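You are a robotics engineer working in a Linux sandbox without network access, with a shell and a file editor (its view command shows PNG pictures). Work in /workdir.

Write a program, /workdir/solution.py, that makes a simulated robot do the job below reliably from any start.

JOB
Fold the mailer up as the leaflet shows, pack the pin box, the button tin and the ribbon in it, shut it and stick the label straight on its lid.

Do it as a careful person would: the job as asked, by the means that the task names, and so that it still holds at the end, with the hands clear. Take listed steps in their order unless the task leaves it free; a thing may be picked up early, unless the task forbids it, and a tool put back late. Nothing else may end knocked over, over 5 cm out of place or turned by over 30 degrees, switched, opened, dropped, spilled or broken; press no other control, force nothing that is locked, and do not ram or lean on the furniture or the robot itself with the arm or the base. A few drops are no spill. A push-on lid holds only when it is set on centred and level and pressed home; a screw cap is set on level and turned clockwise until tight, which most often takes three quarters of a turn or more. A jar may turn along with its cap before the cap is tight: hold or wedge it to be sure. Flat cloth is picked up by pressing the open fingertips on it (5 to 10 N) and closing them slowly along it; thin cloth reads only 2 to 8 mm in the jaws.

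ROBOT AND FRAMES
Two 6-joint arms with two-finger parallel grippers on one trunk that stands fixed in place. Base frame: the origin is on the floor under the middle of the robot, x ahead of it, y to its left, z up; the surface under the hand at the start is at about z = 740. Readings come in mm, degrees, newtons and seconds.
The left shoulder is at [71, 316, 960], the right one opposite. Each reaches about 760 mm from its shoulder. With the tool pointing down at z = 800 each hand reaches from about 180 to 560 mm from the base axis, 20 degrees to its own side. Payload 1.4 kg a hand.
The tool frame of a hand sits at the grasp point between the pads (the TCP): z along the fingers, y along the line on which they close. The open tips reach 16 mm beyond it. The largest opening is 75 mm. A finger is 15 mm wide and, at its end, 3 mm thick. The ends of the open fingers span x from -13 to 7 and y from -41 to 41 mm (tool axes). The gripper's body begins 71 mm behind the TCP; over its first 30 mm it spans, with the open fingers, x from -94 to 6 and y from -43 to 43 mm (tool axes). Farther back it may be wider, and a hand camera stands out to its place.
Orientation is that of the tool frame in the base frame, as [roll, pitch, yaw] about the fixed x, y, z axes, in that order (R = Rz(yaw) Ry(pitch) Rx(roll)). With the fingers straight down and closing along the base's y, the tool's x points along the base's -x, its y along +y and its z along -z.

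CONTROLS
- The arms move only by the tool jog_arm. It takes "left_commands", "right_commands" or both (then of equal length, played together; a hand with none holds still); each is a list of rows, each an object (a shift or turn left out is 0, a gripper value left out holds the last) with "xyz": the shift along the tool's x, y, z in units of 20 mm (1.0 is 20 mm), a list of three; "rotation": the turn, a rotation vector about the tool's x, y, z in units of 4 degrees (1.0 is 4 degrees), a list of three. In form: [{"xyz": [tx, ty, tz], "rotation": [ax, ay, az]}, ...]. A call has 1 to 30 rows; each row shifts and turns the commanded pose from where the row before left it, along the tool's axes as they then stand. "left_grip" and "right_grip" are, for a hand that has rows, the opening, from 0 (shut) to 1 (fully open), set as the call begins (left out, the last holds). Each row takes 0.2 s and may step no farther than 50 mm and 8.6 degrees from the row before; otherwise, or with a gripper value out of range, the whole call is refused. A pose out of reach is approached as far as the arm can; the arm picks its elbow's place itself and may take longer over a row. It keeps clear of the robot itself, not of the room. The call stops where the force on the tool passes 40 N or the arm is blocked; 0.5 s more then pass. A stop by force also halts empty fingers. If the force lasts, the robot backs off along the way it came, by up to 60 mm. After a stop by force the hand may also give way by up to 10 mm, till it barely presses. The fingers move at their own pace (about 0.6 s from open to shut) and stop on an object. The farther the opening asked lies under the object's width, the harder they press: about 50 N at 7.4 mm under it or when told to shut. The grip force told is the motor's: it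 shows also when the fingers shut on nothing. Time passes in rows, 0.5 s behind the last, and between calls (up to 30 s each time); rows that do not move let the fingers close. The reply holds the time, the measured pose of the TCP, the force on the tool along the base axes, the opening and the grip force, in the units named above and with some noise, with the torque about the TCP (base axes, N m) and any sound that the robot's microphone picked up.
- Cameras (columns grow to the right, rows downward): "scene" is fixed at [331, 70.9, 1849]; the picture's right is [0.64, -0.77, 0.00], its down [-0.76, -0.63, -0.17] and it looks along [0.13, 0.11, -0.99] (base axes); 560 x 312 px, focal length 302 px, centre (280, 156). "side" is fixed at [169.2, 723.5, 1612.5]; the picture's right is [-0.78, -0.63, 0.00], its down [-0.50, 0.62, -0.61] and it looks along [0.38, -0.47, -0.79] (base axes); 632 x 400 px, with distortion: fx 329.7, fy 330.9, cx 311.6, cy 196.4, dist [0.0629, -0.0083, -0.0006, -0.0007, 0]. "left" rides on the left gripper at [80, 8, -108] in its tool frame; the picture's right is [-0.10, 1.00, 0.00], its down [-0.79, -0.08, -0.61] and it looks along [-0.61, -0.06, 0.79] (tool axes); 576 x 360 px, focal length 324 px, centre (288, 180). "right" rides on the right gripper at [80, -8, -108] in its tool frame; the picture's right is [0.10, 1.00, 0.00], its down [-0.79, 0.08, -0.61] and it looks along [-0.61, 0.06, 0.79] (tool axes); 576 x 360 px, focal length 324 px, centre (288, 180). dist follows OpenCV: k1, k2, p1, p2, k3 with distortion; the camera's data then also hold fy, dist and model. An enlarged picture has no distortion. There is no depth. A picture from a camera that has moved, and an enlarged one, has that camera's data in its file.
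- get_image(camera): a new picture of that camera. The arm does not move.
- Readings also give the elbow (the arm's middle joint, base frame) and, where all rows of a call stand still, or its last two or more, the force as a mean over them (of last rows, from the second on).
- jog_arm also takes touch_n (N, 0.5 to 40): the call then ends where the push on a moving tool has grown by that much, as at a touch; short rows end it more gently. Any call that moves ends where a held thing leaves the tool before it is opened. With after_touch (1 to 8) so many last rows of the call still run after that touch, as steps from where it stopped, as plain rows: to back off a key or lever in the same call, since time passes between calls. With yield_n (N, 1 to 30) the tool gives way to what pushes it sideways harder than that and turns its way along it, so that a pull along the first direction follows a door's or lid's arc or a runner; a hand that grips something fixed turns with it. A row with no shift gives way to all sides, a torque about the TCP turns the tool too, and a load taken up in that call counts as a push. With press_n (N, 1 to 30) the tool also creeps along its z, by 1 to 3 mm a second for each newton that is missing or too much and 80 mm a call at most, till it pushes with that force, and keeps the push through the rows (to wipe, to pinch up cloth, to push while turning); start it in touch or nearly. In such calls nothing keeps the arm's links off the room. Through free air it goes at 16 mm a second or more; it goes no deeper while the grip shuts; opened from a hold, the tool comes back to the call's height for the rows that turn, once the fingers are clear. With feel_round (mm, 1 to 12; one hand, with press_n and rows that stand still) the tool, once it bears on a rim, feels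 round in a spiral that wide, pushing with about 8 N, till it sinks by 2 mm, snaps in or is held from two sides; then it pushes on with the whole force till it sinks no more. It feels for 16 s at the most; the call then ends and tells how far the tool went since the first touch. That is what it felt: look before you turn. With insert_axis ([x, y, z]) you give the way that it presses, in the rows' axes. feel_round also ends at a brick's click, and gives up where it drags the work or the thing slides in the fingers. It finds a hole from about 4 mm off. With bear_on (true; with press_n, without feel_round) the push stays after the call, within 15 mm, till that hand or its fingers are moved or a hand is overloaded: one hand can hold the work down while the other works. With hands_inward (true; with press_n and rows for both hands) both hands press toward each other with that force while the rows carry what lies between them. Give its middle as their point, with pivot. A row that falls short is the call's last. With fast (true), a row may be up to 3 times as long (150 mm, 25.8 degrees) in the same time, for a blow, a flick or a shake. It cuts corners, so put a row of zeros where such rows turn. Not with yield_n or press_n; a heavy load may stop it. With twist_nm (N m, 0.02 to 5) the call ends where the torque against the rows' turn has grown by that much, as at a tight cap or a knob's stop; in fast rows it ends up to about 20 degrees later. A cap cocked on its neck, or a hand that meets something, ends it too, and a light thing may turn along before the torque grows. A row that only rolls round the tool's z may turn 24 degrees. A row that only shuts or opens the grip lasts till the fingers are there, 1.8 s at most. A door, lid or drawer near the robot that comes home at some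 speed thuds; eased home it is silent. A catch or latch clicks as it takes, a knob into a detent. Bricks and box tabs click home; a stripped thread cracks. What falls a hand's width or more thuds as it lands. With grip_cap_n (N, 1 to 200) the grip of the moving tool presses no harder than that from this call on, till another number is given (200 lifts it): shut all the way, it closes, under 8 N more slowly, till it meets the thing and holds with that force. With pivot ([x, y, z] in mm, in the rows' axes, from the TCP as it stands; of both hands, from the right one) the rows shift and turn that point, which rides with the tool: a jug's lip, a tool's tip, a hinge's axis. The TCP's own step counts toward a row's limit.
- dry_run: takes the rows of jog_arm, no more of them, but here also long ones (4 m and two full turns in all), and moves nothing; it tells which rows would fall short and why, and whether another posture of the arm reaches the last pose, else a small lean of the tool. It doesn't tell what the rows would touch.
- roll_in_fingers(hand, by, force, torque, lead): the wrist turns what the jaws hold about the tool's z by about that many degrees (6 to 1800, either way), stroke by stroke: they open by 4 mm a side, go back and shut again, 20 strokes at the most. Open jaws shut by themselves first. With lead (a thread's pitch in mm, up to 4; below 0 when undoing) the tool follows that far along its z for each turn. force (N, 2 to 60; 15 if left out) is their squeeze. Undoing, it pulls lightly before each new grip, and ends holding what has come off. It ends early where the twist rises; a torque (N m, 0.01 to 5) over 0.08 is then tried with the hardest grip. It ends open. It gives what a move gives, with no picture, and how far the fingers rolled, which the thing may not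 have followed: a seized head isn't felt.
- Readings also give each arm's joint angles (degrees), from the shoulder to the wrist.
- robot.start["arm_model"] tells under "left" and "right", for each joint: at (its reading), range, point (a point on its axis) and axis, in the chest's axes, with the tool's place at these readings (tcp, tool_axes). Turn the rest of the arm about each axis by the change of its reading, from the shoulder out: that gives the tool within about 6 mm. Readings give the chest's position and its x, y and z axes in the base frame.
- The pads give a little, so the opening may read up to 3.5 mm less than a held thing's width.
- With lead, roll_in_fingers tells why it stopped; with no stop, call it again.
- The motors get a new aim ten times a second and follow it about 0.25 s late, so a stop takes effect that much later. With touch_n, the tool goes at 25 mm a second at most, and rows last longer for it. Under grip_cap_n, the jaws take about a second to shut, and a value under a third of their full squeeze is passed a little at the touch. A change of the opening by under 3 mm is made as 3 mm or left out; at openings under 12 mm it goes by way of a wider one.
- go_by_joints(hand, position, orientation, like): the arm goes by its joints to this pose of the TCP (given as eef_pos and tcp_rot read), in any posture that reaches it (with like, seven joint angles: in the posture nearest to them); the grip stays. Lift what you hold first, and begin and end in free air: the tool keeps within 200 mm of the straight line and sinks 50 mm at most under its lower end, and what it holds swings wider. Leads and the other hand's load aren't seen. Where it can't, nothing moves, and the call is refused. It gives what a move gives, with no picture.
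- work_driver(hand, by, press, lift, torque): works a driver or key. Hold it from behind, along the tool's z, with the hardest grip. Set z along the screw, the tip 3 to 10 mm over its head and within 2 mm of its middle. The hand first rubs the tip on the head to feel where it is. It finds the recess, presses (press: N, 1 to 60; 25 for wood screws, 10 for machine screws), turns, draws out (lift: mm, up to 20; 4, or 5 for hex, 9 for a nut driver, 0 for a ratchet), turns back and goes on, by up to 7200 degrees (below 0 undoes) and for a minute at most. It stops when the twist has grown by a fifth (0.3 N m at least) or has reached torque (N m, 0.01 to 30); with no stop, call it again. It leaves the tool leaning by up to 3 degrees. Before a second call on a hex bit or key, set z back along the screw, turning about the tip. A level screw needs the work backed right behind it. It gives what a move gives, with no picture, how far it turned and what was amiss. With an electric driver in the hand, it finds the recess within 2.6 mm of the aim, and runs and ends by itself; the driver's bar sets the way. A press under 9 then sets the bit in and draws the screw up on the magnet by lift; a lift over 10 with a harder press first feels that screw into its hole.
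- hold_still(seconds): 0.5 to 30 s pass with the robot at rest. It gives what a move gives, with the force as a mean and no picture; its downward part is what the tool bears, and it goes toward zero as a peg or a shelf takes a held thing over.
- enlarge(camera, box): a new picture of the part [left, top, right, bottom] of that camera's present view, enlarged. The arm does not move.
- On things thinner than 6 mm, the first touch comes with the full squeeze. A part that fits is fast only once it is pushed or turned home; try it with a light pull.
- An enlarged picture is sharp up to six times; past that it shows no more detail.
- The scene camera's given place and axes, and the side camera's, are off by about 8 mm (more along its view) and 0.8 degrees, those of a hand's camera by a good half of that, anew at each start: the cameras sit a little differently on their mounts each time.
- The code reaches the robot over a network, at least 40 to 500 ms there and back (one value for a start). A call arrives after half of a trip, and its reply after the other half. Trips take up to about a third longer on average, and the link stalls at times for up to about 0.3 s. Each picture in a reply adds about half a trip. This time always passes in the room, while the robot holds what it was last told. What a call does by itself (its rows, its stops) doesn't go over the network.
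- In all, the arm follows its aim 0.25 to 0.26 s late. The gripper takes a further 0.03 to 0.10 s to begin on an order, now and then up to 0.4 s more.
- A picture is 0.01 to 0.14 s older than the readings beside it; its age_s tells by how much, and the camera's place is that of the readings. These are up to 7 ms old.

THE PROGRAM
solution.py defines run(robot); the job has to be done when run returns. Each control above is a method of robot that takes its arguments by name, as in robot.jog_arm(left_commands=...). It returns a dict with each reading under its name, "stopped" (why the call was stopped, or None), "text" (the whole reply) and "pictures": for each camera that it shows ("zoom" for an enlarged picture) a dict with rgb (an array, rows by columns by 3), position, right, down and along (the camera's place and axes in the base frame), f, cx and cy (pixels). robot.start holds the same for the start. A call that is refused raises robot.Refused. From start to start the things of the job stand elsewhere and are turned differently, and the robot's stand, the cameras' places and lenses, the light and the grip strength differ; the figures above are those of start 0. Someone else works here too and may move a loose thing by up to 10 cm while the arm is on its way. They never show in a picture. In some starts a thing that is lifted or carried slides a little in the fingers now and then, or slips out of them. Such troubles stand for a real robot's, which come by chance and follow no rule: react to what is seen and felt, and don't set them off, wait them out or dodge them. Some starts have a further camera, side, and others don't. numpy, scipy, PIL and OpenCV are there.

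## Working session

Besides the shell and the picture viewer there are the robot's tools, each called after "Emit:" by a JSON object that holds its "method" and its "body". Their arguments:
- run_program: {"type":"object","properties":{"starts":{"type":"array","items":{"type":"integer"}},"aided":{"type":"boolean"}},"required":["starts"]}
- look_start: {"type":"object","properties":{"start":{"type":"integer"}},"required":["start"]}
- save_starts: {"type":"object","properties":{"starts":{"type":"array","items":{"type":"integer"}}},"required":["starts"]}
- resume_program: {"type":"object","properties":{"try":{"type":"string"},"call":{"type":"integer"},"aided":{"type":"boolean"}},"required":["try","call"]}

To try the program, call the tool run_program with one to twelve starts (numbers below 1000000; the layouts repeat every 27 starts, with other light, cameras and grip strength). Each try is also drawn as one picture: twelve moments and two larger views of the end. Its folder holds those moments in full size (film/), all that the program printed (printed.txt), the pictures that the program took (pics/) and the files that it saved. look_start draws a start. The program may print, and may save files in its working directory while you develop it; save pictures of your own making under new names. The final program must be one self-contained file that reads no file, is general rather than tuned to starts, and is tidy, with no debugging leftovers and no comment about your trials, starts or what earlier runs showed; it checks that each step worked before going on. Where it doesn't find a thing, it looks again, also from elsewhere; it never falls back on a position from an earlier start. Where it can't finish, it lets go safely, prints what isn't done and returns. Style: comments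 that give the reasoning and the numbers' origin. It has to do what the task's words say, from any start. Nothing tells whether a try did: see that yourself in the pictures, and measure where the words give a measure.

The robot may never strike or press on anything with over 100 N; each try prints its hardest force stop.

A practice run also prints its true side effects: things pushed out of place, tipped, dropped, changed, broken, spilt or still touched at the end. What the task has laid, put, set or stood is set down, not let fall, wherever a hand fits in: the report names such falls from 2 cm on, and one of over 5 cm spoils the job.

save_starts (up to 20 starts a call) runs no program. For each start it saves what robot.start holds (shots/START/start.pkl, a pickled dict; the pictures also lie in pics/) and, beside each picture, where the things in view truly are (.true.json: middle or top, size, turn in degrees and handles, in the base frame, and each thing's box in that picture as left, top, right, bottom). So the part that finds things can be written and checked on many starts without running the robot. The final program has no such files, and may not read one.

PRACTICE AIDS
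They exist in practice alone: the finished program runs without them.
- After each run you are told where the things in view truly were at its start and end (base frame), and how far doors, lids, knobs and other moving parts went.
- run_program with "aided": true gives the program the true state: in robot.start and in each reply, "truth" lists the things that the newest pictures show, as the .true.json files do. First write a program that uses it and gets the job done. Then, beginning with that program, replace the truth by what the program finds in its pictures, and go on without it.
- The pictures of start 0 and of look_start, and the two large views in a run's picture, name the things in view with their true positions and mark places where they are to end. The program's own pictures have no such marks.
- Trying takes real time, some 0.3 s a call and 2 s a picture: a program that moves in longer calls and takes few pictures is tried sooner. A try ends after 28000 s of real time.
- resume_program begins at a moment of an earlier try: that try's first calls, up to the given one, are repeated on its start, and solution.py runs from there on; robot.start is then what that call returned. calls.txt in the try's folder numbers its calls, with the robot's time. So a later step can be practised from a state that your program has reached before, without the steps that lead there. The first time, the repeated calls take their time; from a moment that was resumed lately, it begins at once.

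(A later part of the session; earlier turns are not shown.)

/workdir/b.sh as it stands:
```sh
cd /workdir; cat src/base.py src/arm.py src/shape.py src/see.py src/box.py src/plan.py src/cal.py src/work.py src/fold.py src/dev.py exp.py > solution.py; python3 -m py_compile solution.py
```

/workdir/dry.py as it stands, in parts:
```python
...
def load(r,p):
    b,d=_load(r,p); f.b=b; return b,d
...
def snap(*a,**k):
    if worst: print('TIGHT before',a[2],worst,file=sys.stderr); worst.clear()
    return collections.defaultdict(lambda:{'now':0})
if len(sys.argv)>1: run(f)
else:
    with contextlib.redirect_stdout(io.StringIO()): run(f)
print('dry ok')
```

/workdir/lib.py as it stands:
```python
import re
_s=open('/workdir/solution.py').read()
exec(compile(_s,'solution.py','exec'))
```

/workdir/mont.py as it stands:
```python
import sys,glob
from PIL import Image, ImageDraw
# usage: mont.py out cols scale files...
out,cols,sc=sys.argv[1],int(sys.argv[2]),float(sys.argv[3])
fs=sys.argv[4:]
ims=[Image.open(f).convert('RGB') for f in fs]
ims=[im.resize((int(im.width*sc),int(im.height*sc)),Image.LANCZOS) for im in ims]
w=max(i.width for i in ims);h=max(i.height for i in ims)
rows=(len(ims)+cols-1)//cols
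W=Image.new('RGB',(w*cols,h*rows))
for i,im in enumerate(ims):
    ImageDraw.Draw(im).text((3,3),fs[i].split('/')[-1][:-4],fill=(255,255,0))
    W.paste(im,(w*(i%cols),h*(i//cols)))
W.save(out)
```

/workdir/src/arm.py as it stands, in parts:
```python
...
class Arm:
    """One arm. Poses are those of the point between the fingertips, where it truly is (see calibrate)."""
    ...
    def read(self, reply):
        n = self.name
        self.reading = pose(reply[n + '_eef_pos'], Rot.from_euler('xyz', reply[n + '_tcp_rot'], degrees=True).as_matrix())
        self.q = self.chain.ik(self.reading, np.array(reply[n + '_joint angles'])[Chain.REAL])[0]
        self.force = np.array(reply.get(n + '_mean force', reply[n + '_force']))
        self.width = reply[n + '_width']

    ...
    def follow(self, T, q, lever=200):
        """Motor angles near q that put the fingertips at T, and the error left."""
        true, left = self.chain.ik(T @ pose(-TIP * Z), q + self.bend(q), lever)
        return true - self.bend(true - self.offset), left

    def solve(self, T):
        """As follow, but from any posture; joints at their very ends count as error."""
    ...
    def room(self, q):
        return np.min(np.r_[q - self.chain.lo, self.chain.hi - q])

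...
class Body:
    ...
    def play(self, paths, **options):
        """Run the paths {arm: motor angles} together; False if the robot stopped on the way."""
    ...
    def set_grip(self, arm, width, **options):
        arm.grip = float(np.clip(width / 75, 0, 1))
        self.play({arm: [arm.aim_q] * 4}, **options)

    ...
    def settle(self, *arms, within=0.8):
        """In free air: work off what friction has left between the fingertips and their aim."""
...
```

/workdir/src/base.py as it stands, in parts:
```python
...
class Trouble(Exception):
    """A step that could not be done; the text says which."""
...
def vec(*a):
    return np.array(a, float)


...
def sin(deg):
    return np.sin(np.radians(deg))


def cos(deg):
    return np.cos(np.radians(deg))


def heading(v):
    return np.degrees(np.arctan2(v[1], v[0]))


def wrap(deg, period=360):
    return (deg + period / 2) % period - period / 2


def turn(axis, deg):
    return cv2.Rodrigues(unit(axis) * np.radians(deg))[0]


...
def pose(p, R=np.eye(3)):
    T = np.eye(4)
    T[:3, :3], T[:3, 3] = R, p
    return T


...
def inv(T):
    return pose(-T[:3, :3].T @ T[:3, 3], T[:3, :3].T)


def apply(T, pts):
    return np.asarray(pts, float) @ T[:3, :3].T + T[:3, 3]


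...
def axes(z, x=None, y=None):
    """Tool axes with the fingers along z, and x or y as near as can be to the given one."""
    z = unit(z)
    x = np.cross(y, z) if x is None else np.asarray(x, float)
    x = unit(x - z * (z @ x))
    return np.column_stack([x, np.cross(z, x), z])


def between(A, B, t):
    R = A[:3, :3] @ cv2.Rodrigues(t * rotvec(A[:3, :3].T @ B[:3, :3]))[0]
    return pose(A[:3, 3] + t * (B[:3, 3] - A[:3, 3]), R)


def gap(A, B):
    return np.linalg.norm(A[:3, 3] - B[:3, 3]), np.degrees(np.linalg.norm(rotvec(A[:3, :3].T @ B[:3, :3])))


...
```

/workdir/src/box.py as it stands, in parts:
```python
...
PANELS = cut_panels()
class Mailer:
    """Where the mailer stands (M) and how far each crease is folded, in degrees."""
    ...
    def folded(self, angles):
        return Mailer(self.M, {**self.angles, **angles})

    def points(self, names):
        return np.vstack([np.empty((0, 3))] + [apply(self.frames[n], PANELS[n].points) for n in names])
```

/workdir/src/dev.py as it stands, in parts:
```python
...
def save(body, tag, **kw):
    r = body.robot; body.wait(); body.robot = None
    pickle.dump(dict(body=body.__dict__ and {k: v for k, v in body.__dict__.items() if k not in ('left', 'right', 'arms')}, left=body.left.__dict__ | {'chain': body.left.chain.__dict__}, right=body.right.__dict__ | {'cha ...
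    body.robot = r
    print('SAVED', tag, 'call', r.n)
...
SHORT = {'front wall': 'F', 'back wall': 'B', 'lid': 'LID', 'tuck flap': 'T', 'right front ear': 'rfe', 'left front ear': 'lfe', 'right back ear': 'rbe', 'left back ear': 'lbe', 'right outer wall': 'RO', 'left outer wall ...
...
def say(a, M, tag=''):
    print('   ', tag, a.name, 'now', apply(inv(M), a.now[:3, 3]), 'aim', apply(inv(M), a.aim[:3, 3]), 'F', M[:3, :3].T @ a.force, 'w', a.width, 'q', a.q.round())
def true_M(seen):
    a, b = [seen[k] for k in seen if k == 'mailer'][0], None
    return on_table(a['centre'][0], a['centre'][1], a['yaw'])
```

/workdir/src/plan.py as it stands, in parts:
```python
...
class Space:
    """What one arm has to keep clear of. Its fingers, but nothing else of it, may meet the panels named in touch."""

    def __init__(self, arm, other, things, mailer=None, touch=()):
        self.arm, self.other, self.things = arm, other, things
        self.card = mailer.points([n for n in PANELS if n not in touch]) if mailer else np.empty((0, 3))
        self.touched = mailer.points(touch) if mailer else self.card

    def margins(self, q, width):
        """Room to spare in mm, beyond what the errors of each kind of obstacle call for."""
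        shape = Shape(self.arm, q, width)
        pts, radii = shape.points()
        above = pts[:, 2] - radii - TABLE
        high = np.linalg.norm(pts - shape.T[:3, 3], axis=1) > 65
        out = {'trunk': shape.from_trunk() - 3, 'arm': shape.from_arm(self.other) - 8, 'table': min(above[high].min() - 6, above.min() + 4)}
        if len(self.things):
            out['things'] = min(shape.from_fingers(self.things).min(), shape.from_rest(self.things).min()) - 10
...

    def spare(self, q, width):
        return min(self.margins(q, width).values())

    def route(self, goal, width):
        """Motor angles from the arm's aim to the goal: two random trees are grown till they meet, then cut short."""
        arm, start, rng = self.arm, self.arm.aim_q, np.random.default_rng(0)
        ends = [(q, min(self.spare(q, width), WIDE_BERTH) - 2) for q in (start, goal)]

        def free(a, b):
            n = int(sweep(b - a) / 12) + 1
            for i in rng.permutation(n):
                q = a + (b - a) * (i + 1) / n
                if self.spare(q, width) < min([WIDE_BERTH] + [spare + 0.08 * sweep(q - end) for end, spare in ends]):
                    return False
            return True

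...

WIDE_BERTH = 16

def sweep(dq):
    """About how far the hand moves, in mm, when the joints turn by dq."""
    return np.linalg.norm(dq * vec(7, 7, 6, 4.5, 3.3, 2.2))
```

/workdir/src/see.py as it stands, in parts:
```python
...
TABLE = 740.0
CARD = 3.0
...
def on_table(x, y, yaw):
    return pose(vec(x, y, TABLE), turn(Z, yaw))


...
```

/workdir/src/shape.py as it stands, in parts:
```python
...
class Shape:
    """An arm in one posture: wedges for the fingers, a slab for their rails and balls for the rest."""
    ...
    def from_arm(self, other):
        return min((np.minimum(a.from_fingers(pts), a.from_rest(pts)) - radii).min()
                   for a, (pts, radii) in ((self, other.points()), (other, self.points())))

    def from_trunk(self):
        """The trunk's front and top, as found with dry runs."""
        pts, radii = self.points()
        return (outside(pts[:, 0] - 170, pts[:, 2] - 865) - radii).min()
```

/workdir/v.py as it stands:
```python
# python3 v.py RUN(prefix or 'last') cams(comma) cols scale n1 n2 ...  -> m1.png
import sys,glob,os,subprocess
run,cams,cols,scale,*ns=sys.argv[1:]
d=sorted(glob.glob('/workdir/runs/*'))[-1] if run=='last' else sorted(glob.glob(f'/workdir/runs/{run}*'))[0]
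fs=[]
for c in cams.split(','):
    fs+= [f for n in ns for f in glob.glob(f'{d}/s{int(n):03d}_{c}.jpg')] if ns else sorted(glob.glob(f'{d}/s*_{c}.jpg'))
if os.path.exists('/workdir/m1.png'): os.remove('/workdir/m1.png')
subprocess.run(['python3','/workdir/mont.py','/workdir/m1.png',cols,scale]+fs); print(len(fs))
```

```bash
cd /workdir && cat > src/work.py <<'E'


# ---------------------------------------------------------------------------------------------- strokes
# A stroke is written for the mailer's right side, in its frame, and mirrored for the left. Each comes in several
# variants (mostly ways to lean the hand), and the one is taken that the arm reaches with the most room.

def lean(toward, tilt, camera):
    """Tool axes: fingers down, the camera's side at one heading, and then the hand leaned toward another."""
    return turn(vec(-sin(toward), cos(toward), 0), tilt) @ axes(-Z, x=vec(cos(camera), sin(camera), 0))


class Key:
    """One moment of a stroke. The inner face of one fingertip (finger: its side of the tool's y) is at point."""

    def __init__(self, point, R, width, finger=0, push=(0, 0, 0), angles=None):
        self.point, self.R, self.width, self.finger, self.push, self.angles = vec(*point), R, width, finger, vec(*push), angles or {}

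    def moved(self, by, **changes):
        key = Key(self.point + by, self.R, self.width, self.finger, angles=self.angles)
        key.__dict__.update(changes)
        return key

    def back(self, mm):
        return self.moved(-mm * self.R[:, 2])

    def placed(self, M, side):
        """The pose between the fingertips, the push, and where on the tool that acts."""
        flip, contact = vec(side, 1, 1), self.finger * self.width / 2 * Y
        T = pose(flip * (self.point - self.R @ contact), flip[:, None] * self.R * vec(1, side, 1))
        return M @ T, M[:3, :3] @ (flip * self.push), side * contact


class Stroke:
    """A variant of a stroke for one arm. make(**how) gives its keys; cost ranks it among the others."""

    def __init__(self, arm, side, make, how, cost, touch):
        self.arm, self.side, self.make, self.how, self.cost, self.touch = arm, side, make, how, cost, touch
        self.shapes, self.why = None, {}

    @property
    def keys(self):
        return self.make(**self.how)


def variants(arms, make, touch, side=None, **ranges):
    """Strokes for all combinations of the ranges {name: {value: cost}}, the cheapest first."""
    out = [Stroke(arm, side or arm.side, make, dict(zip(ranges, values)), sum(r[v] for r, v in zip(ranges.values(), values)), touch)
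           for arm in arms for values in itertools.product(*ranges.values())]
    return sorted(out, key=lambda stroke: stroke.cost)


def around(best, step, below, above, cost=1.0):
    return {best + i * step: cost * abs(i) ** 1.3 for i in range(-below, above + 1)}


def crowding(spare):
    """Cost of having little room: none from 10 mm on, and steep where the model shows a touch."""
    return 0.4 * max(0, 10 - spare) + 2 * max(0, -spare)


class Bench:
    """The robot, the mailer and the things around it."""

    def __init__(self, body, mailer, things):
        self.body, self.mailer, self.things = body, mailer, things

    def shape(self, arm):
        return Shape(arm, arm.aim_q, 75 * arm.grip)

    def examine(self, stroke, least):
        """Find the stroke's postures and the room that they leave; give up once it is under least."""
        arm, stroke.shapes, stroke.why, q = stroke.arm, [], {}, None
        for key in stroke.keys:
            T = key.placed(self.mailer.M, stroke.side)[0]
            q, left = arm.solve(T) if q is None else arm.follow(T, q)
            found = {'reach': 2 * arm.room(q) - 3 - 3 * left}
            if found['reach'] >= least:
                stroke.shapes.append(Shape(arm, q, key.width))
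                found.update(Space(self.things, self.mailer.folded(key.angles), stroke.touch).margins(stroke.shapes[-1]))
            stroke.why = {name: min(found.get(name, 99), stroke.why.get(name, 99)) for name in {*found, *stroke.why}}
            if min(found.values()) < least:
                break
        return min(stroke.why.values())

    def ranked(self, strokes, beside=(), count=1):
        """The best few of the strokes, with their scores, while the other arm passes through the shapes beside."""
        found = []
        for stroke in strokes:
            limit = found[count - 1][0] if len(found) >= count else 40
            if stroke.cost >= limit:
                break
            least = max(-8, np.interp(limit - stroke.cost, [0, 4, 52], [10, 0, -20]))
            spare = self.examine(stroke, least)
            for other in beside:
                if spare >= least:
                    stroke.why['arm'] = min([shape.from_arm(other) - 8 for shape in stroke.shapes] + [stroke.why.get('arm', 99)])
                    spare = min(spare, stroke.why['arm'])
            if spare >= least:
                found = sorted(found + [(stroke.cost + crowding(spare), stroke)], key=lambda pair: pair[0])
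        return found[:count]

    def choose(self, strokes, what, beside=()):
        found = self.ranked(strokes, beside)
        if not found:
            raise Trouble(f'no hand has room to {what}')
        note(what, found[0][1])
        return found[0][1]

    def choose_pair(self, strokes, helpers, what):
        """A stroke, and one of helpers(stroke) for the other hand."""
        best = None
        for score, stroke in self.ranked(strokes, count=5):
            if best and score >= best[0] - 1:
                break
            for extra, helper in self.ranked(helpers(stroke), stroke.shapes):
                if not best or score + extra < best[0]:
                    best = score + extra, stroke, helper
        if not best:
            raise Trouble(f'the hands have no room to {what}')
        note(what, *best[1:])
        return best[1:]

    def travel(self, arm, T, width):
        """Through free air to T, clear of everything known; the jaws go to width on the way."""
        q, left = arm.solve(T)
        if left > 6:
            raise Trouble(f'the {arm.name} arm cannot reach {T[:3, 3].round()}')
        space = Space(self.things, self.mailer, other=self.shape(self.body.other(arm)))
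        rows = space.route(arm, q, 75 * arm.grip, width)
        if abs(width - 75 * arm.grip) > 1 and len(rows) > 1:
            self.body.play({arm: rows[:len(rows) // 2]})
            rows = rows[len(rows) // 2:]
        arm.grip = width / 75
        self.body.play({arm: rows}, grip_cap_n=200)

    def rest(self, *arms):
        """High and to its own side, where an arm hides little of the table."""
        for arm in arms:
            T = pose(vec(200, -arm.side * 470, 1000), axes(-Z, x=-X))
            if gap(T, arm.aim)[0] > 20:
                self.travel(arm, T, 75 * arm.grip)

    def begin(self, stroke, alone=False):
        """To the stroke's first key. The other arm, if it has nothing to do, makes room."""
        other = self.body.other(stroke.arm)
        if alone and min(shape.from_arm(self.shape(other)) for shape in stroke.shapes) < 40:
            self.rest(other)
        key = stroke.keys[0]
        self.travel(stroke.arm, key.placed(self.mailer.M, stroke.side)[0], key.width)

    def rows(self, stroke, keys, mm, deg):
        arm = stroke.arm
        out, A, q, push = [], arm.aim, arm.aim_q, arm.push
        for key in keys:
            B, next_push, arm.contact = key.placed(self.mailer.M, stroke.side)
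            d, a = gap(A, B)
            n = int(max(d / mm, a / deg, np.linalg.norm(next_push - push) / 5) * 0.999) + 1
            for t in np.arange(1, n + 1) / n:
                q, left = arm.follow(between(A, B, t), q)
                if left > 8:
                    raise Trouble(f'the {arm.name} arm cannot reach {B[:3, 3].round()}')
                out.append(np.r_[q, push + t * (next_push - push)])
            A, push = B, next_push
        return out

    def go(self, stroke, *keys, mm=15, deg=6, **options):
        """Along straight lines through the keys, with the jaws as the first has them."""
        stroke.arm.grip = keys[0].width / 75
        self.body.play({stroke.arm: self.rows(stroke, keys, mm, deg)}, **options)

    def poise(self, stroke, *keys):
        """As go, but ending in free air and as exactly as the joints allow."""
        self.go(stroke, *keys)
        self.body.settle(stroke.arm)

    def fingertip(self, stroke, finger=0):
        """Where a fingertip is, in the stroke's own frame."""
        p = apply(stroke.arm.now, stroke.side * finger * stroke.arm.width / 2 * Y)
        return apply(inv(self.mailer.M), p) * vec(stroke.side, 1, 1)
E
python3 - <<'E'
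import re
p='src/plan.py'; s=open(p).read()
s=s.replace('''    def __init__(self, arm, other, things, mailer=None, touch=()):
        self.arm, self.other, self.things = arm, other, things
        self.card = mailer.points([n for n in PANELS if n not in touch]) if mailer else np.empty((0, 3))
        self.touched = mailer.points(touch) if mailer else self.card

    def margins(self, q, width):
        """Room to spare in mm, beyond what the errors of each kind of obstacle call for."""
        shape = Shape(self.arm, q, width)
        pts, radii = shape.points()
        above = pts[:, 2] - radii - TABLE
        high = np.linalg.norm(pts - shape.T[:3, 3], axis=1) > 65
        out = {'trunk': shape.from_trunk() - 3, 'arm': shape.from_arm(self.other) - 8, 'table': min(above[high].min() - 6, above.min() + 4)}
''','''    def __init__(self, things, mailer, touch=(), other=None):
        self.things, self.other = things, other
        # Card that lies flat counts as table.
        self.card, self.touched = (pts[pts[:, 2] > TABLE + 5] for pts in map(mailer.points, (set(PANELS) - set(touch), touch)))

    def margins(self, shape):
        """Room to spare in mm, beyond what the errors of each kind of obstacle call for."""
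        pts, radii = shape.points()
        behind = (shape.T[:3, 3] - pts) @ shape.T[:3, 2]
        out = {'trunk': shape.from_trunk() - 3, 'table': (pts[:, 2] - radii - TABLE + np.interp(behind, [0, 70], [12, -3])).min()}
        if self.other:
            out['arm'] = shape.from_arm(self.other) - 8
''')
s=s.replace('''    def spare(self, q, width):
        return min(self.margins(q, width).values())

    def route(self, goal, width):''','''    def route(self, arm, goal, *widths):''')
s=s.replace('''        arm, start, rng = self.arm, self.arm.aim_q, np.random.default_rng(0)
        ends = [(q, min(self.spare(q, width), WIDE_BERTH) - 2) for q in (start, goal)]
''','''        start, rng = arm.aim_q, np.random.default_rng(0)

        def spare_at(q):
            return min(self.margins(Shape(arm, q, widths[int(sweep(q - start) > sweep(q - goal))])).values())

        ends = [(q, min(spare_at(q), WIDE_BERTH) - 2) for q in (start, goal)]
''')
s=s.replace("self.spare(q, width) <","spare_at(q) <").replace("WIDE_BERTH = 16","WIDE_BERTH = 20")
open(p,'w').write(s)
p='src/base.py'; s=open(p).read()
s="import itertools\n\n"+s
open(p,'w').write(s)
p='src/box.py'; s=open(p).read()
s=s.replace("        return Mailer(self.M, {**self.angles, **angles})","        return Mailer(self.M, {**self.angles, **angles}) if angles else self")
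open(p,'w').write(s)
E
cat stats.py | head -40; cat t_lay.py
```

```text
import json,sys,glob,pickle
for s in range(27):
    seen={}
    for f in glob.glob(f'shots/{s}/pics/*.true.json'):
        for t in json.load(open(f))['things']:
            t.pop('box',None); seen[t['name']]=t
    d=pickle.load(open(f'shots/{s}/start.pkl','rb'))
    o=f'{s:2d} '
    for k in ['mailer','label','pin box','button tin','ribbon']:
        t=seen.get(k)
        o+= f"| {k[:3]} {[int(v) for v in t['centre']]} {int(t['yaw'])} "+(str([int(v) for v in t['size']]) if k in('mailer',) else '') if t else '| none '
    print(o, 'side' in d['pictures'], d['chest position'])
    #print('     ',[ (seen[k]['size']) for k in ['label','pin box','button tin','ribbon'] if k in seen], d['left_eef_pos'],d['right_eef_pos'])
from lib import *
import json
tiles=[];s=.22
for n in range(27):
    st=pickle.load(open(f'shots/{n}/start.pkl','rb'));p=Picture(st['pictures']['scene'])
    yy,xx=np.mgrid[0:int(1000*s),0:int(1300*s)]
    px=p.pixels(np.dstack([1050-yy/s,700-xx/s,0*xx+740])).astype(np.float32)
    im=cv2.remap(p.rgb[...,::-1].copy(),px[...,0],px[...,1],cv2.INTER_LINEAR)
    f=lambda x,y:(int((700-y)*s),int((1050-x)*s))
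    cv2.line(im,f(160,450),f(160,-450),(0,0,255),1)
    for y in(300,-300): cv2.circle(im,f(60,y),int(470*s),(255,0,255),1)
    cv2.putText(im,str(n),(3,15),0,.5,(0,255,0),1);tiles.append(im)
tiles.append(0*im)
cv2.imwrite('m1.png',np.vstack([np.hstack(tiles[i:i+7]) for i in range(0,28,7)]))
```

```bash
cd /workdir && cat > src/fold.py <<'E'


# ---------------------------------------------------------------------------------------------- folding

SIDES = {1: 'right', -1: 'left'}
SPRING = 0.025          # N mm with which a crease pushes back, per mm of its length and degree past where it rests


def way(deg):
    return vec(cos(deg), sin(deg), 0)


def finger_toward(R, direction):
    return int(np.sign(R[:, 1] @ direction))


class Crease:
    """A panel's crease in a stroke's frame, at the place `along` it (u or v of the flat blank)."""

    def __init__(self, mailer, name, side, along):
        panel, flip = PANELS[name], vec(side, 1, 1)
        F = inv(mailer.M) @ mailer.frames[panel.parent]
        self.name, self.rest, self.spring = name, mailer.angles[name], SPRING * panel.length
        self.point = flip * apply(F, panel.hinge + flip * np.abs(panel.axis) * along)
        self.flat, self.up = flip * (F[:3, :3] @ panel.out), flip * F[:3, 2]

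    def outward(self, deg):
        return cos(deg) * self.flat + sin(deg) * self.up

    def standoff(self, deg, R, width):
        """From the middle of the card to the point of a key whose fingertip (12 by 3 mm) touches it."""
        n = self.outward(deg + 90)
        return CARD / 2 + 6 * abs(n @ R[:, 0]) + 3 * abs(n @ R[:, 1]) * (width == 0)

    def key(self, deg, radius, R, width=0, finger=0, lean_on=0.0):
        """A fingertip holds the panel at this angle. A crease gives way by half of what it is bent beyond 10 degrees."""
        force = self.spring * max(0, deg - max(self.rest, (deg - 10) / 2)) / radius
        point = self.point + radius * self.outward(deg) - self.standoff(deg, R, width) * self.outward(deg + 90)
        return Key(point, R, width, finger, force * (self.outward(deg + 90) - lean_on * self.outward(deg)), {self.name: max(deg, self.rest)})

    def polar(self, point, R, width=0):
        """Angle of the panel and radius that a fingertip at point stands for."""
        a, b = (point - self.point) @ self.flat, (point - self.point) @ self.up
        deg, radius = wrap(heading((a, b)) - 90) + 90, np.hypot(a, b)
        return deg + np.degrees(self.standoff(deg, R, width) / radius), radius


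def holding(u, v, width, toward, tilt, force=20):
    """Both fingertips press on the card; the camera is on the low side, so that the fingers' heels are up."""
    down = Key((u, v, CARD + 6 * sin(abs(tilt))), lean(toward, tilt, toward), width)
    return [down.back(30).moved(25 * Z), down.moved(8 * Z), down, down.moved(0, push=-force * Z)]


def hold(bench, stroke, alone=False):
    _, near, *down = stroke.keys
    bench.begin(stroke, alone)
    bench.poise(stroke, near)
    bench.go(stroke, *down, mm=4)


def let_go(bench, stroke):
    bench.go(stroke, *stroke.keys[2::-1])


def slide(bench, goal):
    """Press on the floor panel and take the mailer along: the pads grip card twice as well as the table does."""
    D = inv(bench.mailer.M) @ goal

    def make(toward, tilt, u):
        keys = holding(u, 0, 75, toward, tilt, force=12)
        carried = [(between(np.eye(4), D, t), key) for t, key in [(0.5, keys[3])] + [(1, key) for key in keys[::-1]]]
        return keys + [Key(apply(T, key.point), T[:3, :3] @ key.R, 75, push=key.push) for T, key in carried]

    stroke = bench.choose(variants(bench.body.arms, make, (), side=1, toward=around(-90, 30, 5, 6, 0.2), tilt=around(0, 15, 1, 2), u=around(0, 45, 1, 1)),
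                          'slide the mailer')
    keys = stroke.keys
    bench.begin(stroke, alone=True)
    bench.poise(stroke, keys[1])
    bench.go(stroke, *keys[2:4], mm=4)
    before = stroke.arm.now
    bench.go(stroke, *keys[4:6], mm=12, deg=5)
    moved = stroke.arm.now @ inv(before) @ bench.mailer.M
    bench.mailer = Mailer(on_table(*moved[:2, 3], heading(moved[:, 0])), bench.mailer.angles)
    bench.go(stroke, *keys[6:])


def crack(bench, arm, name, edge, out, span, deg=40):
    """Lift a flat panel's edge off the table, which nothing can get under.

    One fingertip presses on the card just behind the crease and the other stands on the table at the edge. The jaws
    close lightly and the hand tips about the first. The crease keeps a few degrees of that: a gap for a finger."""

    def make(camera, toward, tilt):
        R = turn(way(out + 90), 2.5) @ lean(out + camera, tilt, out + camera)
        pivot = vec(*edge, CARD + 6 * sin(abs(tilt))) - span * way(out)
        inner = -finger_toward(R, way(out))
        down = Key(pivot - 3 * way(out), R, span + 9, inner)
        tipped = [Key(pivot, turn(way(out - 90), a) @ R, span - 8, inner, -13 * Z, {name: a}) for a in np.linspace(0, deg, 4)]
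        return [down.moved(45 * Z), down.moved(7 * Z), down, down.moved(0, push=-13 * Z)] + tipped + [tipped[-1].back(25).moved(25 * Z, width=75)]

    stroke = bench.choose(variants([arm], make, [name], camera={-90: 0, 90: 0}, toward={0: 0}, tilt=around(0, 6, 1, 1, 3)), 'lift the ' + name)
    keys = stroke.keys
    bench.begin(stroke, alone=True)
    bench.poise(stroke, keys[1])
    bench.go(stroke, *keys[2:4], mm=4)
    bench.go(stroke, *keys[4:5] * 3, grip_cap_n=8)
    peek(bench, 'gripped', stroke, keys[0].finger)
    bench.go(stroke, *keys[5:8], deg=8)
    peek(bench, 'tipped', stroke, keys[0].finger)
    bench.go(stroke, keys[7].moved(0, width=75), keys[8])
E
cat >> src/dev.py <<'E'
def note(what, *strokes):
    for s in strokes: print('  *', what, s.arm.name, s.how, {k: round(v) for k, v in s.why.items() if v < 15})
PEEK = dict(at=(0, 30, 30), size=170, cams=('side',))
def peek(bench, tag, stroke=None, finger=0, update=False, **kw):
    if stroke: tag += f' tip {bench.fingertip(stroke, finger)} w {stroke.arm.width}'
    seen = snap(bench.body, bench.mailer.M, tag, **{**PEEK, **kw})
    if update and 'mailer' in seen:
        bench.mailer = Mailer(true_M(seen), {**bench.mailer.angles, **{k: seen['mailer ' + k]['now'] for k in SHORT if 'mailer ' + k in seen}})
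    return seen
def block(T, size):
    g = [np.linspace(-s / 2, s / 2, int(s / 15) + 2) for s in size[:2]] + [np.linspace(0, size[2], int(size[2] / 15) + 2)]
    p = np.array(list(itertools.product(*g)))
    return apply(T, p[(np.abs(p[:, 0]) == size[0] / 2) | (np.abs(p[:, 1]) == size[1] / 2) | (p[:, 2] == size[2])])
def resume(robot, path):
    body, d = load(robot, '/workdir/runs/' + path)
    for a in body.arms:
        if 'wanted' not in d[a.name]: a.wanted = a.aim_q
    return Bench(body, Mailer(d['M'], d.get('angles')), d.get('things', np.empty((0, 3)))), d
def keep(bench, tag, **kw):
    save(bench.body, tag, M=bench.mailer.M, angles=bench.mailer.angles, things=bench.things, **kw)
E
cat > exp.py <<'E'
def run(robot):
    bench, d = resume(robot, '008_start2/cal.pkl'); L, R = bench.body.arms
    bench.things = block(on_table(576, -270, -113) @ pose(43 * Y), (120, 118, 75))
    slide(bench, on_table(380, 0, -90))
    peek(bench, 'slid', update=True); print(bench.mailer.M[:2, 3], heading(bench.mailer.M[:, 0]))
    keep(bench, 'a')
    PEEK.update(at=(110, 70, 20), size=70)
    crack(bench, R, 'right back ear', (134.6, 82), 0, 50)
    peek(bench, 'cracked', update=True)
    keep(bench, 'b')
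E
python3 - <<'E'
s=open('dry.py').read()
s=s.replace("if len(sys.argv)>1: run(f)","import time; t0=time.time()\ndef keep(*a,**k): pass\nif 1: run(f)").replace("print('dry ok')","print('dry ok',round(time.time()-t0,1),'s')")
open('dry.py','w').write(s)
E
sh b.sh; python3 dry.py
```

```text
  * slide the mailer left {'toward': -90, 'tilt': 0, 'u': 0} {}
[380.  -0.] -89.99987928201881Traceback (most recent call last):
  File "/workdir/dry.py", line 34, in <module>
    if 1: run(f)
          ~~~^^^
  File "solution.py", line 1171, in run
  File "solution.py", line 1083, in crack
  File "solution.py", line 908, in choose
Trouble: no hand has room to lift the right back ear
```

```bash
cd /workdir && python3 - <<'E'
p='src/work.py'; s=open(p).read()
s=s.replace("""        if not found:
            raise Trouble(f'no hand""","""        if not found:
            note('FAILED ' + what, *strokes[:4])
            raise Trouble(f'no hand""").replace("""        if not best:
            raise""","""        if not best:
            note('FAILED ' + what, *strokes[:4])
            raise""")
open(p,'w').write(s)
E
sh b.sh; python3 dry.py 2>&1 | head; python3 - <<'E'
import os; os.chdir('/workdir')
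from lib import *
st=pickle.load(open('shots/2/start.pkl','rb'))
R=Arm('right',st); print(R.chain.lo,R.chain.hi)
M=on_table(380,0,-90)
for t in (0,10,20,30,40):
    print(t,R.solve(M@pose(vec(110,82,10),lean(180,t,-90))))
E
```

```text
  * slide the mailer left {'toward': -90, 'tilt': 0, 'u': 0} {}
[380.  -0.] -89.99987928201881
  * FAILED lift the right back ear right {'camera': -90, 'toward': 0, 'tilt': 0} {'reach': -14}
  * FAILED lift the right back ear right {'camera': 90, 'toward': 0, 'tilt': 0} {'reach': -297}
  * FAILED lift the right back ear right {'camera': -90, 'toward': 0, 'tilt': -6} {'reach': -189}
  * FAILED lift the right back ear right {'camera': -90, 'toward': 0, 'tilt': 6} {'reach': -43}
Traceback (most recent call last):
  File "/workdir/dry.py", line 34, in <module>
    if 1: run(f)
          ~~~^^^
[-148.  -88.    2.  -88.    2. -118.] [173. 118. 175.  88. 178. 118.]
0 (array([23.1, 59.2, 64. , 56. , 90. , 23.1]), np.float64(0.03812430522864591))
10 (array([26.4, 65. , 53.1, 65.6, 99. , 26.8]), np.float64(0.005059062252763004))
20 (array([ 29.5,  74.8,  35.6,  79.1, 107.4,  31.1]), np.float64(0.010290150454381745))
30 (array([ 32.2,  82. ,  23.8,  88.2, 115.2,  35.2]), np.float64(11.825826534731736))
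40 (array([ 34.6,  81.9,  27.3,  88.2, 122.4,  38.5]), np.float64(29.199722105182534))
```

```bash
cd /workdir && python3 - <<'E'
p='src/fold.py'; s=open(p).read()
s=s.replace("def crack(bench, arm, name, edge, out, span, deg=40):","def crack(bench, arm, name, edge, out, span, touch=()):").replace("def make(camera, toward, tilt):\n        R = turn(way","def make(camera, deg, tilt):\n        R = turn(way")
s=s.replace("variants([arm], make, [name], camera={-90: 0, 90: 0}, toward={0: 0}, tilt=around(0, 6, 1, 1, 3))","variants([arm], make, [name, *touch], camera={-90: 0, 90: 0}, deg=around(48, 8, 3, 0, 2), tilt=around(0, 6, 1, 1, 4))")
open(p,'w').write(s)
E
cat > exp.py <<'E'
def run(robot):
    bench, d = resume(robot, '008_start2/cal.pkl'); L, R = bench.body.arms
    bench.things = block(on_table(576, -270, -113) @ pose(43 * Y), (120, 118, 75))
    slide(bench, on_table(350, -10, -90))
    peek(bench, 'slid', update=True); print(bench.mailer.M[:2, 3], heading(bench.mailer.M[:, 0]))
    keep(bench, 'a')
    PEEK.update(at=(110, 70, 20), size=70)
    crack(bench, R, 'back wall', (103, 107), 90, 63, ['right back ear', 'right lid wing'])
    peek(bench, 'cracked', update=True)
    keep(bench, 'b')
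    PEEK.update(at=(110, -70, 20), size=70)
    crack(bench, R, 'right front ear', (134.6, -80), 0, 48)
    peek(bench, 'cracked', update=True)
    PEEK.update(at=(180, 0, 20), size=70)
    crack(bench, R, 'right inner wall', (220.2, -25), 0, 62)
    peek(bench, 'cracked', update=True)
    keep(bench, 'c')
E
sh b.sh; python3 dry.py 2>&1 | head
```

```text
  * slide the mailer left {'toward': -90, 'tilt': 0, 'u': 0} {}
[350. -10.] -89.99994631651941
  * lift the back wall right {'camera': -90, 'deg': 48, 'tilt': 0} {'card': 7}
  * lift the right front ear right {'camera': -90, 'deg': 40, 'tilt': -6} {'trunk': 12, 'reach': 7, 'table': 14}
  * lift the right inner wall right {'camera': -90, 'deg': 48, 'tilt': 0} {'reach': 13, 'table': 14}
dry ok 0.6 s
```

Emit:
{"method": "resume_program", "body": {"try": "008_start2", "call": 61, "aided": true}}

```text
start 2: the program ran to its end; ended at 202 s after 50 calls; force stops 0; side effects: none; picture: runs/029_start2/film.png
truly, at the start (base frame, mm): mailer middle [342.0, -5.0, 741.0], turned -86.0 degrees; pin box middle [394.0, 351.0, 756.0], turned 142.0 degrees; mailer inside top [346.0, -5.0, 743.0], turned -86.0 degrees; button tin middle [448.0, 407.0, 756.0], turned 124.0 degrees; ribbon middle [339.0, 294.0, 756.0], turned 156.0 degrees; label middle [576.0, -270.0, 815.0], turned -113.0 degrees; mailer front wall middle [263.0, -11.0, 741.0], turned to 0.0 degrees (shut 90.0, open 0.0); mailer right front ear middle [273.0, -122.0, 741.0], turned to -0.0 degrees (shut 90.0, open 0.0); mailer right outer wall middle [351.0, -129.0, 741.0], turned to -0.0 degrees (shut 90.0, open 0.0); mailer left front ear middle [256.0, 100.0, 741.0], turned to -0.0 degrees (shut 90.0, open 0.0); mailer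 back wall middle [422.0, 1.0, 741.0], turned to -0.0 degrees (shut 90.0, open 0.0); mailer right wall top middle [354.0, -162.0, 741.0], turned to -0.0 degrees (shut 90.0, open 0.0); mailer left outer wall middle [333.0, 119.0, 741.0], turned to -0.0 degrees (shut 90.0, open 0.0); mailer right back ear middle [428.0, -110.0, 741.0], turned to 0.0 degrees (shut 90.0, open 0.0); mailer right inner wall middle [356.0, -195.0, 741.0], turned to -0.0 degrees (shut 90.0, open 0.0); mailer left wall top middle [330.0, 153.0, 741.0], turned to -0.0 degrees (shut 90.0, open 0.0)
truly, at the end (base frame, mm): mailer middle [346.0, -3.0, 742.0], turned -85.0 degrees; pin box middle [394.0, 351.0, 756.0], turned 142.0 degrees; mailer inside top [349.0, -3.0, 743.0], turned -85.0 degrees; button tin middle [448.0, 407.0, 756.0], turned 124.0 degrees; ribbon middle [339.0, 294.0, 756.0], turned 156.0 degrees; label middle [576.0, -270.0, 815.0], turned -113.0 degrees; mailer right inner wall middle [360.0, -192.0, 752.0], turned to 19.9 degrees (shut 90.0, open 0.0); mailer right wall top middle [358.0, -160.0, 742.0], turned to 0.4 degrees (shut 90.0, open 0.0); mailer right outer wall middle [355.0, -127.0, 742.0], turned to -0.1 degrees (shut 90.0, open 0.0); mailer right front ear middle [277.0, -120.0, 742.0], turned to 2.3 degrees (shut 90.0, open 0.0); mailer right back ear middle [432.0, -108.0, 742.0], turned to 1.0 degrees (shut 90.0, open 0.0); mailer front wall middle [267.0, -9.0, 742.0], turned to 0.0 degrees (shut 90.0, open 0.0); mailer back wall middle [425.0, 3.0, 742.0], turned to 0.0 degrees (shut 90.0, open 0.0); mailer right lid wing middle [510.0, -95.0, 742.0], turned to 0.1 degrees (shut 90.0, open 0.0); mailer lid middle [502.0, 9.0, 742.0], turned to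 -0.0 degrees (shut 90.0, open 0.0); mailer left front ear middle [259.0, 102.0, 742.0], turned to 0.0 degrees (shut 90.0, open 0.0)
truly, parts that move: mailer front wall turns from 90 (shut) to 0 (open) degrees: 0 at the start, 0 to 0.1 on the way, 0 at the end; mailer right front ear turns from 90 (shut) to 0 (open) degrees: -0 at the start, -0 to 2.3 on the way, 2.3 at the end; mailer right outer wall turns from 90 (shut) to 0 (open) degrees: -0 at the start, -0.1 to -0 on the way, -0.1 at the end; mailer left front ear turns from 90 (shut) to 0 (open) degrees: -0 at the start, -0 to -0 on the way, 0 at the end; mailer back wall turns from 90 (shut) to 0 (open) degrees: -0 at the start, -0 to 0.6 on the way, 0 at the end; mailer right wall top turns from 90 (shut) to 0 (open) degrees: -0 at the start, -0 to 4.1 on the way, 0.4 at the end; mailer left outer wall turns from 90 (shut) to 0 (open) degrees: -0 at the start, -0 to -0 on the way, 0 at the end; mailer right back ear turns from 90 (shut) to 0 (open) degrees: 0 at the start, 0 to 1 on the way, 1 at the end
  * slide the mailer left {'toward': -90, 'tilt': 0, 'u': 0} {}
[72] slid:  | M -3 -2 3 
[342.  -5.] -86.0
SAVED a call 73
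  * lift the back wall right {'camera': 90, 'deg': 48, 'tilt': 0} {'card': 12, 'reach': 8}
[81] gripped tip [103.5  43.9   2.6] w 67.3: B=1 | M 0 1 0 
[83] tipped tip [102.   48.5   9.2] w 54.8: rbe=1 | M 0 2 1 
[85] cracked: rbe=1 | M -2 4 0 
SAVED b call 86
  * lift the right front ear right {'camera': -90, 'deg': 40, 'tilt': -6} {'table': 14, 'trunk': 10, 'reach': 9}
[93] gripped tip [ 84.7 -82.2   4. ] w 54.5: rfe=1 rbe=1 | M 1 -0 0 
[95] tipped tip [ 87.2 -83.3   7.5] w 41.6: rfe=2 rbe=1 | M 1 -0 1 
[97] cracked: rfe=2 rbe=1 | M 3 -0 1 
  * lift the right inner wall right {'camera': -90, 'deg': 48, 'tilt': 0} {'table': 14}
[106] gripped tip [157.2 -28.6   3.1] w 67.3: rfe=2 rbe=1 RT=1 | M 0 0 0 
[108] tipped tip [164.2 -31.6   7.9] w 55.8: rfe=2 rbe=1 RT=2 RI=48 | M -3 0 0 
[110] cracked: rfe=2 rbe=1 RI=20 | M -3 0 0 
SAVED c call 111
```

```bash
cd /workdir && python3 v.py last side 3 0.7 81 93 106 83 95 108
```

```text
6
```

View /workdir/m1.png

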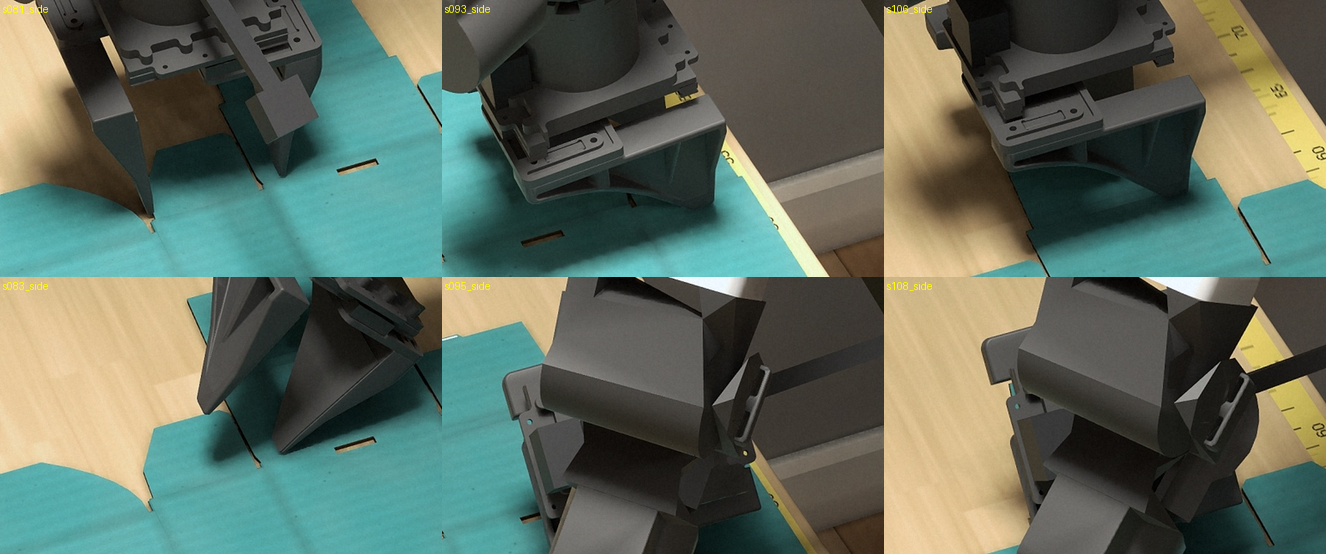

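```bash
cd /workdir && python3 - <<'E'
p='src/fold.py'; s=open(p).read()
s=s.replace("down = Key(pivot - 3 * way(out), R, span + 9, inner)","down = Key(pivot - 5 * way(out), R, span + 9, inner)").replace("@ R, span - 8, inner","@ R, span, inner")
s=s.replace("""    bench.go(stroke, *keys[4:5] * 3, grip_cap_n=8)
""","""    for _ in range(4):
        before = arm.width
        bench.body.set_grip(arm, span - 12, grip_cap_n=9)
        print('      w', before, arm.width, bench.body.robot.last[arm.name + '_grip_force'] if 'chest position' in bench.body.robot.last else '', bench.body.robot.last['time'])
""").replace("bench.go(stroke, *keys[5:8], deg=8)","bench.go(stroke, *keys[5:8], deg=8, squeeze=12)")
s=s.replace("""    bench.go(stroke, *keys[4:6], mm=12, deg=5)
    moved = stroke.arm.now @ inv(before) @ bench.mailer.M
    bench.mailer = Mailer(on_table(*moved[:2, 3], heading(moved[:, 0])), bench.mailer.angles)
    bench.go(stroke, *keys[6:])
""","""    bench.go(stroke, *keys[4:6], mm=12, deg=5)
    # The soft arm trails its aim by the table's friction; it is aimed on by what is missing.
    moved = inv(bench.mailer.M) @ stroke.arm.now @ inv(before) @ bench.mailer.M
    bench.go(stroke, keys[5].moved((D[:3, 3] - moved[:3, 3]) * vec(1, 1, 0)), mm=4)
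    moved = stroke.arm.now @ inv(before) @ bench.mailer.M
    bench.go(stroke, *keys[5:])
    bench.mailer = Mailer(on_table(*moved[:2, 3], heading(moved[:, 0])), bench.mailer.angles)
""")
open(p,'w').write(s)
p='src/work.py'; s=open(p).read()
s=s.replace("mm=15, deg=6, **options):\n        \"\"\"Along","mm=15, deg=6, squeeze=0, **options):\n        \"\"\"Along").replace("stroke.arm.grip = keys[0].width / 75","stroke.arm.grip = max(0, keys[0].width - squeeze) / 75")
open(p,'w').write(s)
p='src/dev.py'; s=open(p).read()
s=s[:s.index('def true_M')]+'''def true_M(seen):
    a = seen['mailer']; ang = {k: seen['mailer ' + k]['now'] for k in SHORT if 'mailer ' + k in seen}
    def known(k): return k == 'floor' or (k in ang and known(PANELS[k].parent))
    ks = [k for k in ang if known(PANELS[k].parent)]; m = Mailer(np.eye(4), ang)
    def res(x):
        M = on_table(*x); out = [x - vec(*a['centre'][:2], a['yaw'])]
        for k in ks:
            F = M @ m.frames[PANELS[k].parent]; e = apply(inv(F), seen['mailer ' + k]['pivot']) - PANELS[k].hinge
            out.append([e @ PANELS[k].out] + ([e @ PANELS[k].axis] if 'ear' not in k and 'wing' not in k else []))
        return np.concatenate(out)
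    return on_table(*least_squares(res, vec(*a['centre'][:2], a['yaw']), loss='soft_l1').x)
'''+s[s.index('def note'):]
open(p,'w').write(s)
E
sh b.sh; python3 dry.py 2>&1 | tail -1; python3 - <<'E'
import os; os.chdir('/workdir')
from lib import *
import json
for c in ('side','scene'):
    seen={t['name']:t for t in json.load(open(f'shots/2/pics/000_{c}.true.json'))['things']}
    M=true_M(seen); print(M[:2,3],heading(M[:,0]))
    print([ (k[7:],apply(inv(M),t['pivot']).round(1).tolist()) for k,t in seen.items() if 'pivot' in t][:6])
M=pickle.load(open('runs/008_start2/cal.pkl','rb'))['M'];print(M[:2,3],heading(M[:,0]))
E
```

```text
dry ok 0.6 s
[342.1  -5. ] -85.69493699202006
[('front wall', [0.3, -49.3, 1.0]), ('right front ear', [90.3, -80.1, 1.0]), ('right outer wall', [93.3, -0.1, 1.0]), ('left front ear', [-90.3, -80.6, 1.0]), ('back wall', [-0.3, 49.1, 1.0]), ('right wall top', [154.5, 0.3, 1.0])]
[342.1  -5. ] -85.69493699202006
[('front wall', [0.3, -49.3, 1.0]), ('right front ear', [90.3, -80.1, 1.0]), ('right outer wall', [93.3, -0.1, 1.0]), ('left front ear', [-90.3, -80.6, 1.0]), ('back wall', [-0.3, 49.1, 1.0]), ('right wall top', [154.5, 0.3, 1.0])]
[343.8  -8. ] -85.61283044137843
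```

Emit:
{"method": "resume_program", "body": {"try": "008_start2", "call": 61, "aided": true}}

```text
start 2: the program ran to its end; ended at 240 s after 68 calls; force stops 0; side effects: none; picture: runs/030_start2/film.png
truly, at the start (base frame, mm): mailer middle [342.0, -5.0, 741.0], turned -86.0 degrees; pin box middle [394.0, 351.0, 756.0], turned 142.0 degrees; mailer inside top [346.0, -5.0, 743.0], turned -86.0 degrees; button tin middle [448.0, 407.0, 756.0], turned 124.0 degrees; ribbon middle [339.0, 294.0, 756.0], turned 156.0 degrees; label middle [576.0, -270.0, 815.0], turned -113.0 degrees; mailer front wall middle [263.0, -11.0, 741.0], turned to 0.0 degrees (shut 90.0, open 0.0); mailer right front ear middle [273.0, -122.0, 741.0], turned to -0.0 degrees (shut 90.0, open 0.0); mailer right outer wall middle [351.0, -129.0, 741.0], turned to -0.0 degrees (shut 90.0, open 0.0); mailer left front ear middle [256.0, 100.0, 741.0], turned to -0.0 degrees (shut 90.0, open 0.0); mailer back wall middle [422.0, 1.0, 741.0], turned to -0.0 degrees (shut 90.0, open 0.0); mailer right wall top middle [354.0, -162.0, 741.0], turned to -0.0 degrees (shut 90.0, open 0.0); mailer left outer wall middle [333.0, 119.0, 741.0], turned to -0.0 degrees (shut 90.0, open 0.0); mailer right back ear middle [428.0, -110.0, 741.0], turned to 0.0 degrees (shut 90.0, open 0.0); mailer right inner wall middle [356.0, -195.0, 741.0], turned to -0.0 degrees (shut 90.0, open 0.0); mailer left wall top middle [330.0, 153.0, 741.0], turned to -0.0 degrees (shut 90.0, open 0.0)
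truly, at the end (base frame, mm): mailer middle [350.0, 2.0, 742.0], turned -86.0 degrees; pin box middle [394.0, 351.0, 756.0], turned 142.0 degrees; mailer inside top [354.0, 3.0, 743.0], turned -86.0 degrees; button tin middle [448.0, 407.0, 756.0], turned 124.0 degrees; ribbon middle [339.0, 294.0, 756.0], turned 156.0 degrees; label middle [576.0, -270.0, 815.0], turned -113.0 degrees; mailer right wall top middle [361.0, -155.0, 742.0], turned to 0.2 degrees (shut 90.0, open 0.0); mailer right inner wall middle [363.0, -187.0, 748.0], turned to 13.4 degrees (shut 90.0, open 0.0); mailer right outer wall middle [358.0, -121.0, 742.0], turned to -0.0 degrees (shut 90.0, open 0.0); mailer right front ear middle [280.0, -114.0, 742.0], turned to 0.0 degrees (shut 90.0, open 0.0); mailer right back ear middle [435.0, -103.0, 742.0], turned to 1.2 degrees (shut 90.0, open 0.0); mailer front wall middle [271.0, -3.0, 742.0], turned to 0.0 degrees (shut 90.0, open 0.0); mailer back wall middle [429.0, 8.0, 742.0], turned to -0.0 degrees (shut 90.0, open 0.0); mailer right lid wing middle [514.0, -91.0, 742.0], turned to 0.0 degrees (shut 90.0, open 0.0); mailer lid middle [507.0, 13.0, 742.0], turned to 0.0 degrees (shut 90.0, open 0.0); mailer left front ear middle [264.0, 108.0, 742.0], turned to 0.1 degrees (shut 90.0, open 0.0)
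truly, parts that move: mailer front wall turns from 90 (shut) to 0 (open) degrees: 0 at the start, 0 to 0 on the way, 0 at the end; mailer right front ear turns from 90 (shut) to 0 (open) degrees: -0 at the start, -0.4 to 0.1 on the way, 0 at the end; mailer right outer wall turns from 90 (shut) to 0 (open) degrees: -0 at the start, -0.1 to -0 on the way, -0 at the end; mailer left front ear turns from 90 (shut) to 0 (open) degrees: -0 at the start, -0 to 0.1 on the way, 0.1 at the end; mailer back wall turns from 90 (shut) to 0 (open) degrees: -0 at the start, -0 to -0 on the way, -0 at the end; mailer right wall top turns from 90 (shut) to 0 (open) degrees: -0 at the start, -0 to 10.8 on the way, 0.2 at the end; mailer left outer wall turns from 90 (shut) to 0 (open) degrees: -0 at the start, -0 to -0 on the way, 0 at the end; mailer right back ear turns from 90 (shut) to 0 (open) degrees: 0 at the start, 0 to 1.2 on the way, 1.2 at the end
  * slide the mailer left {'toward': -90, 'tilt': 0, 'u': 0} {}
[73] slid:  | M -7 -13 4 
[342.1  -5.1] -85.67857000359199
SAVED a call 74
  * lift the back wall right {'camera': 90, 'deg': 48, 'tilt': 0} {'reach': 8, 'card': 12}
      w 71.6 68.0 8.9 169.6
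      w 68.0 68.0 8.3 171.2
      w 68.0 68.0 9.0 172.8
      w 68.0 68.0 8.5 174.4
[89] gripped tip [104.9  42.    2.2] w 68.0:  | M 0 1 1 
[91] tipped tip [102.3  48.9   8.4] w 51.8: rbe=1 | M -1 4 1 
[93] cracked: rbe=1 | M -2 8 1 
SAVED b call 94
  * lift the right front ear right {'camera': -90, 'deg': 40, 'tilt': -6} {'reach': 8, 'table': 14}
      w 56.4 37.6 5.0 196.8
      w 37.6 37.6 4.5 198.4
      w 37.6 37.6 4.6 200.0
      w 37.6 37.3 4.9 201.6
[106] gripped tip [ 97.6 -79.9   3.7] w 37.3: rbe=1 | M 0 0 0 
[108] tipped tip [ 96.2 -82.5   6.6] w 36.0: rbe=1 | M -1 0 0 
[110] cracked: rbe=1 | M -1 -1 -1 
  * lift the right inner wall right {'camera': -90, 'deg': 48, 'tilt': 0} {'reach': 14, 'table': 14}
      w 71.0 70.0 11.3 227.8
      w 70.0 70.0 11.1 229.4
      w 70.0 70.0 10.9 231.0
      w 70.0 70.0 10.4 232.7
[124] gripped tip [155.6 -29.5   2.7] w 70.0: rbe=1 | M -0 -0 -0 
[126] tipped tip [162.3 -32.3   7.8] w 58.4: rbe=1 RI=13 | M -3 1 -0 
[128] cracked: rbe=1 RI=13 | M -3 1 -0 
SAVED c call 129
```

```bash
cd /workdir && python3 - <<'E'
p='src/dev.py'; s=open(p).read()
s=s.replace("bench.mailer = Mailer(true_M(seen),","bench.mailer = Mailer(CORR @ true_M(seen),")
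s=s.replace("""        m = seen['mailer']; e = apply(inv(M), m['centre']); s += f" | M {e[0]:.0f} {e[1]:.0f} {m['yaw'] - heading(M[:, 0]):.0f}\"""","""        m = seen['mailer']; e = inv(M) @ CORR @ true_M(seen); s += f" | M {e[0, 3]:.1f} {e[1, 3]:.1f} {heading(e[:, 0]):.1f}\"""")
s+="CORR = on_table(343.8, -8, -85.61) @ inv(on_table(342.1, -5, -85.69))\n"
open(p,'w').write(s)
E
cat > exp.py <<'E'
def run(robot):
    bench, d = resume(robot, '008_start2/cal.pkl'); L, R = bench.body.arms
    for arm in (L, R):
        stroke = bench.choose(variants([arm], holding, (), side=1, u={0: 0}, v={0: 0}, width={75: 0}, toward={-90: 0}, tilt={0: 0}, force={12: 0}), 'x')
        hold(bench, stroke, True); say(arm, bench.mailer.M)
        k = stroke.keys[3]
        for dv in (0, 10, 20, 40, 20, 0, -20):
            bench.go(stroke, k.moved(dv * Y), mm=8); say(arm, bench.mailer.M); peek(bench, f'{dv}', size=90, at=(0, 0, 0))
        bench.go(stroke, k); let_go(bench, stroke)
E
sh b.sh; python3 dry.py 2>&1 | tail -1
```

```text
dry ok 0.3 s
```

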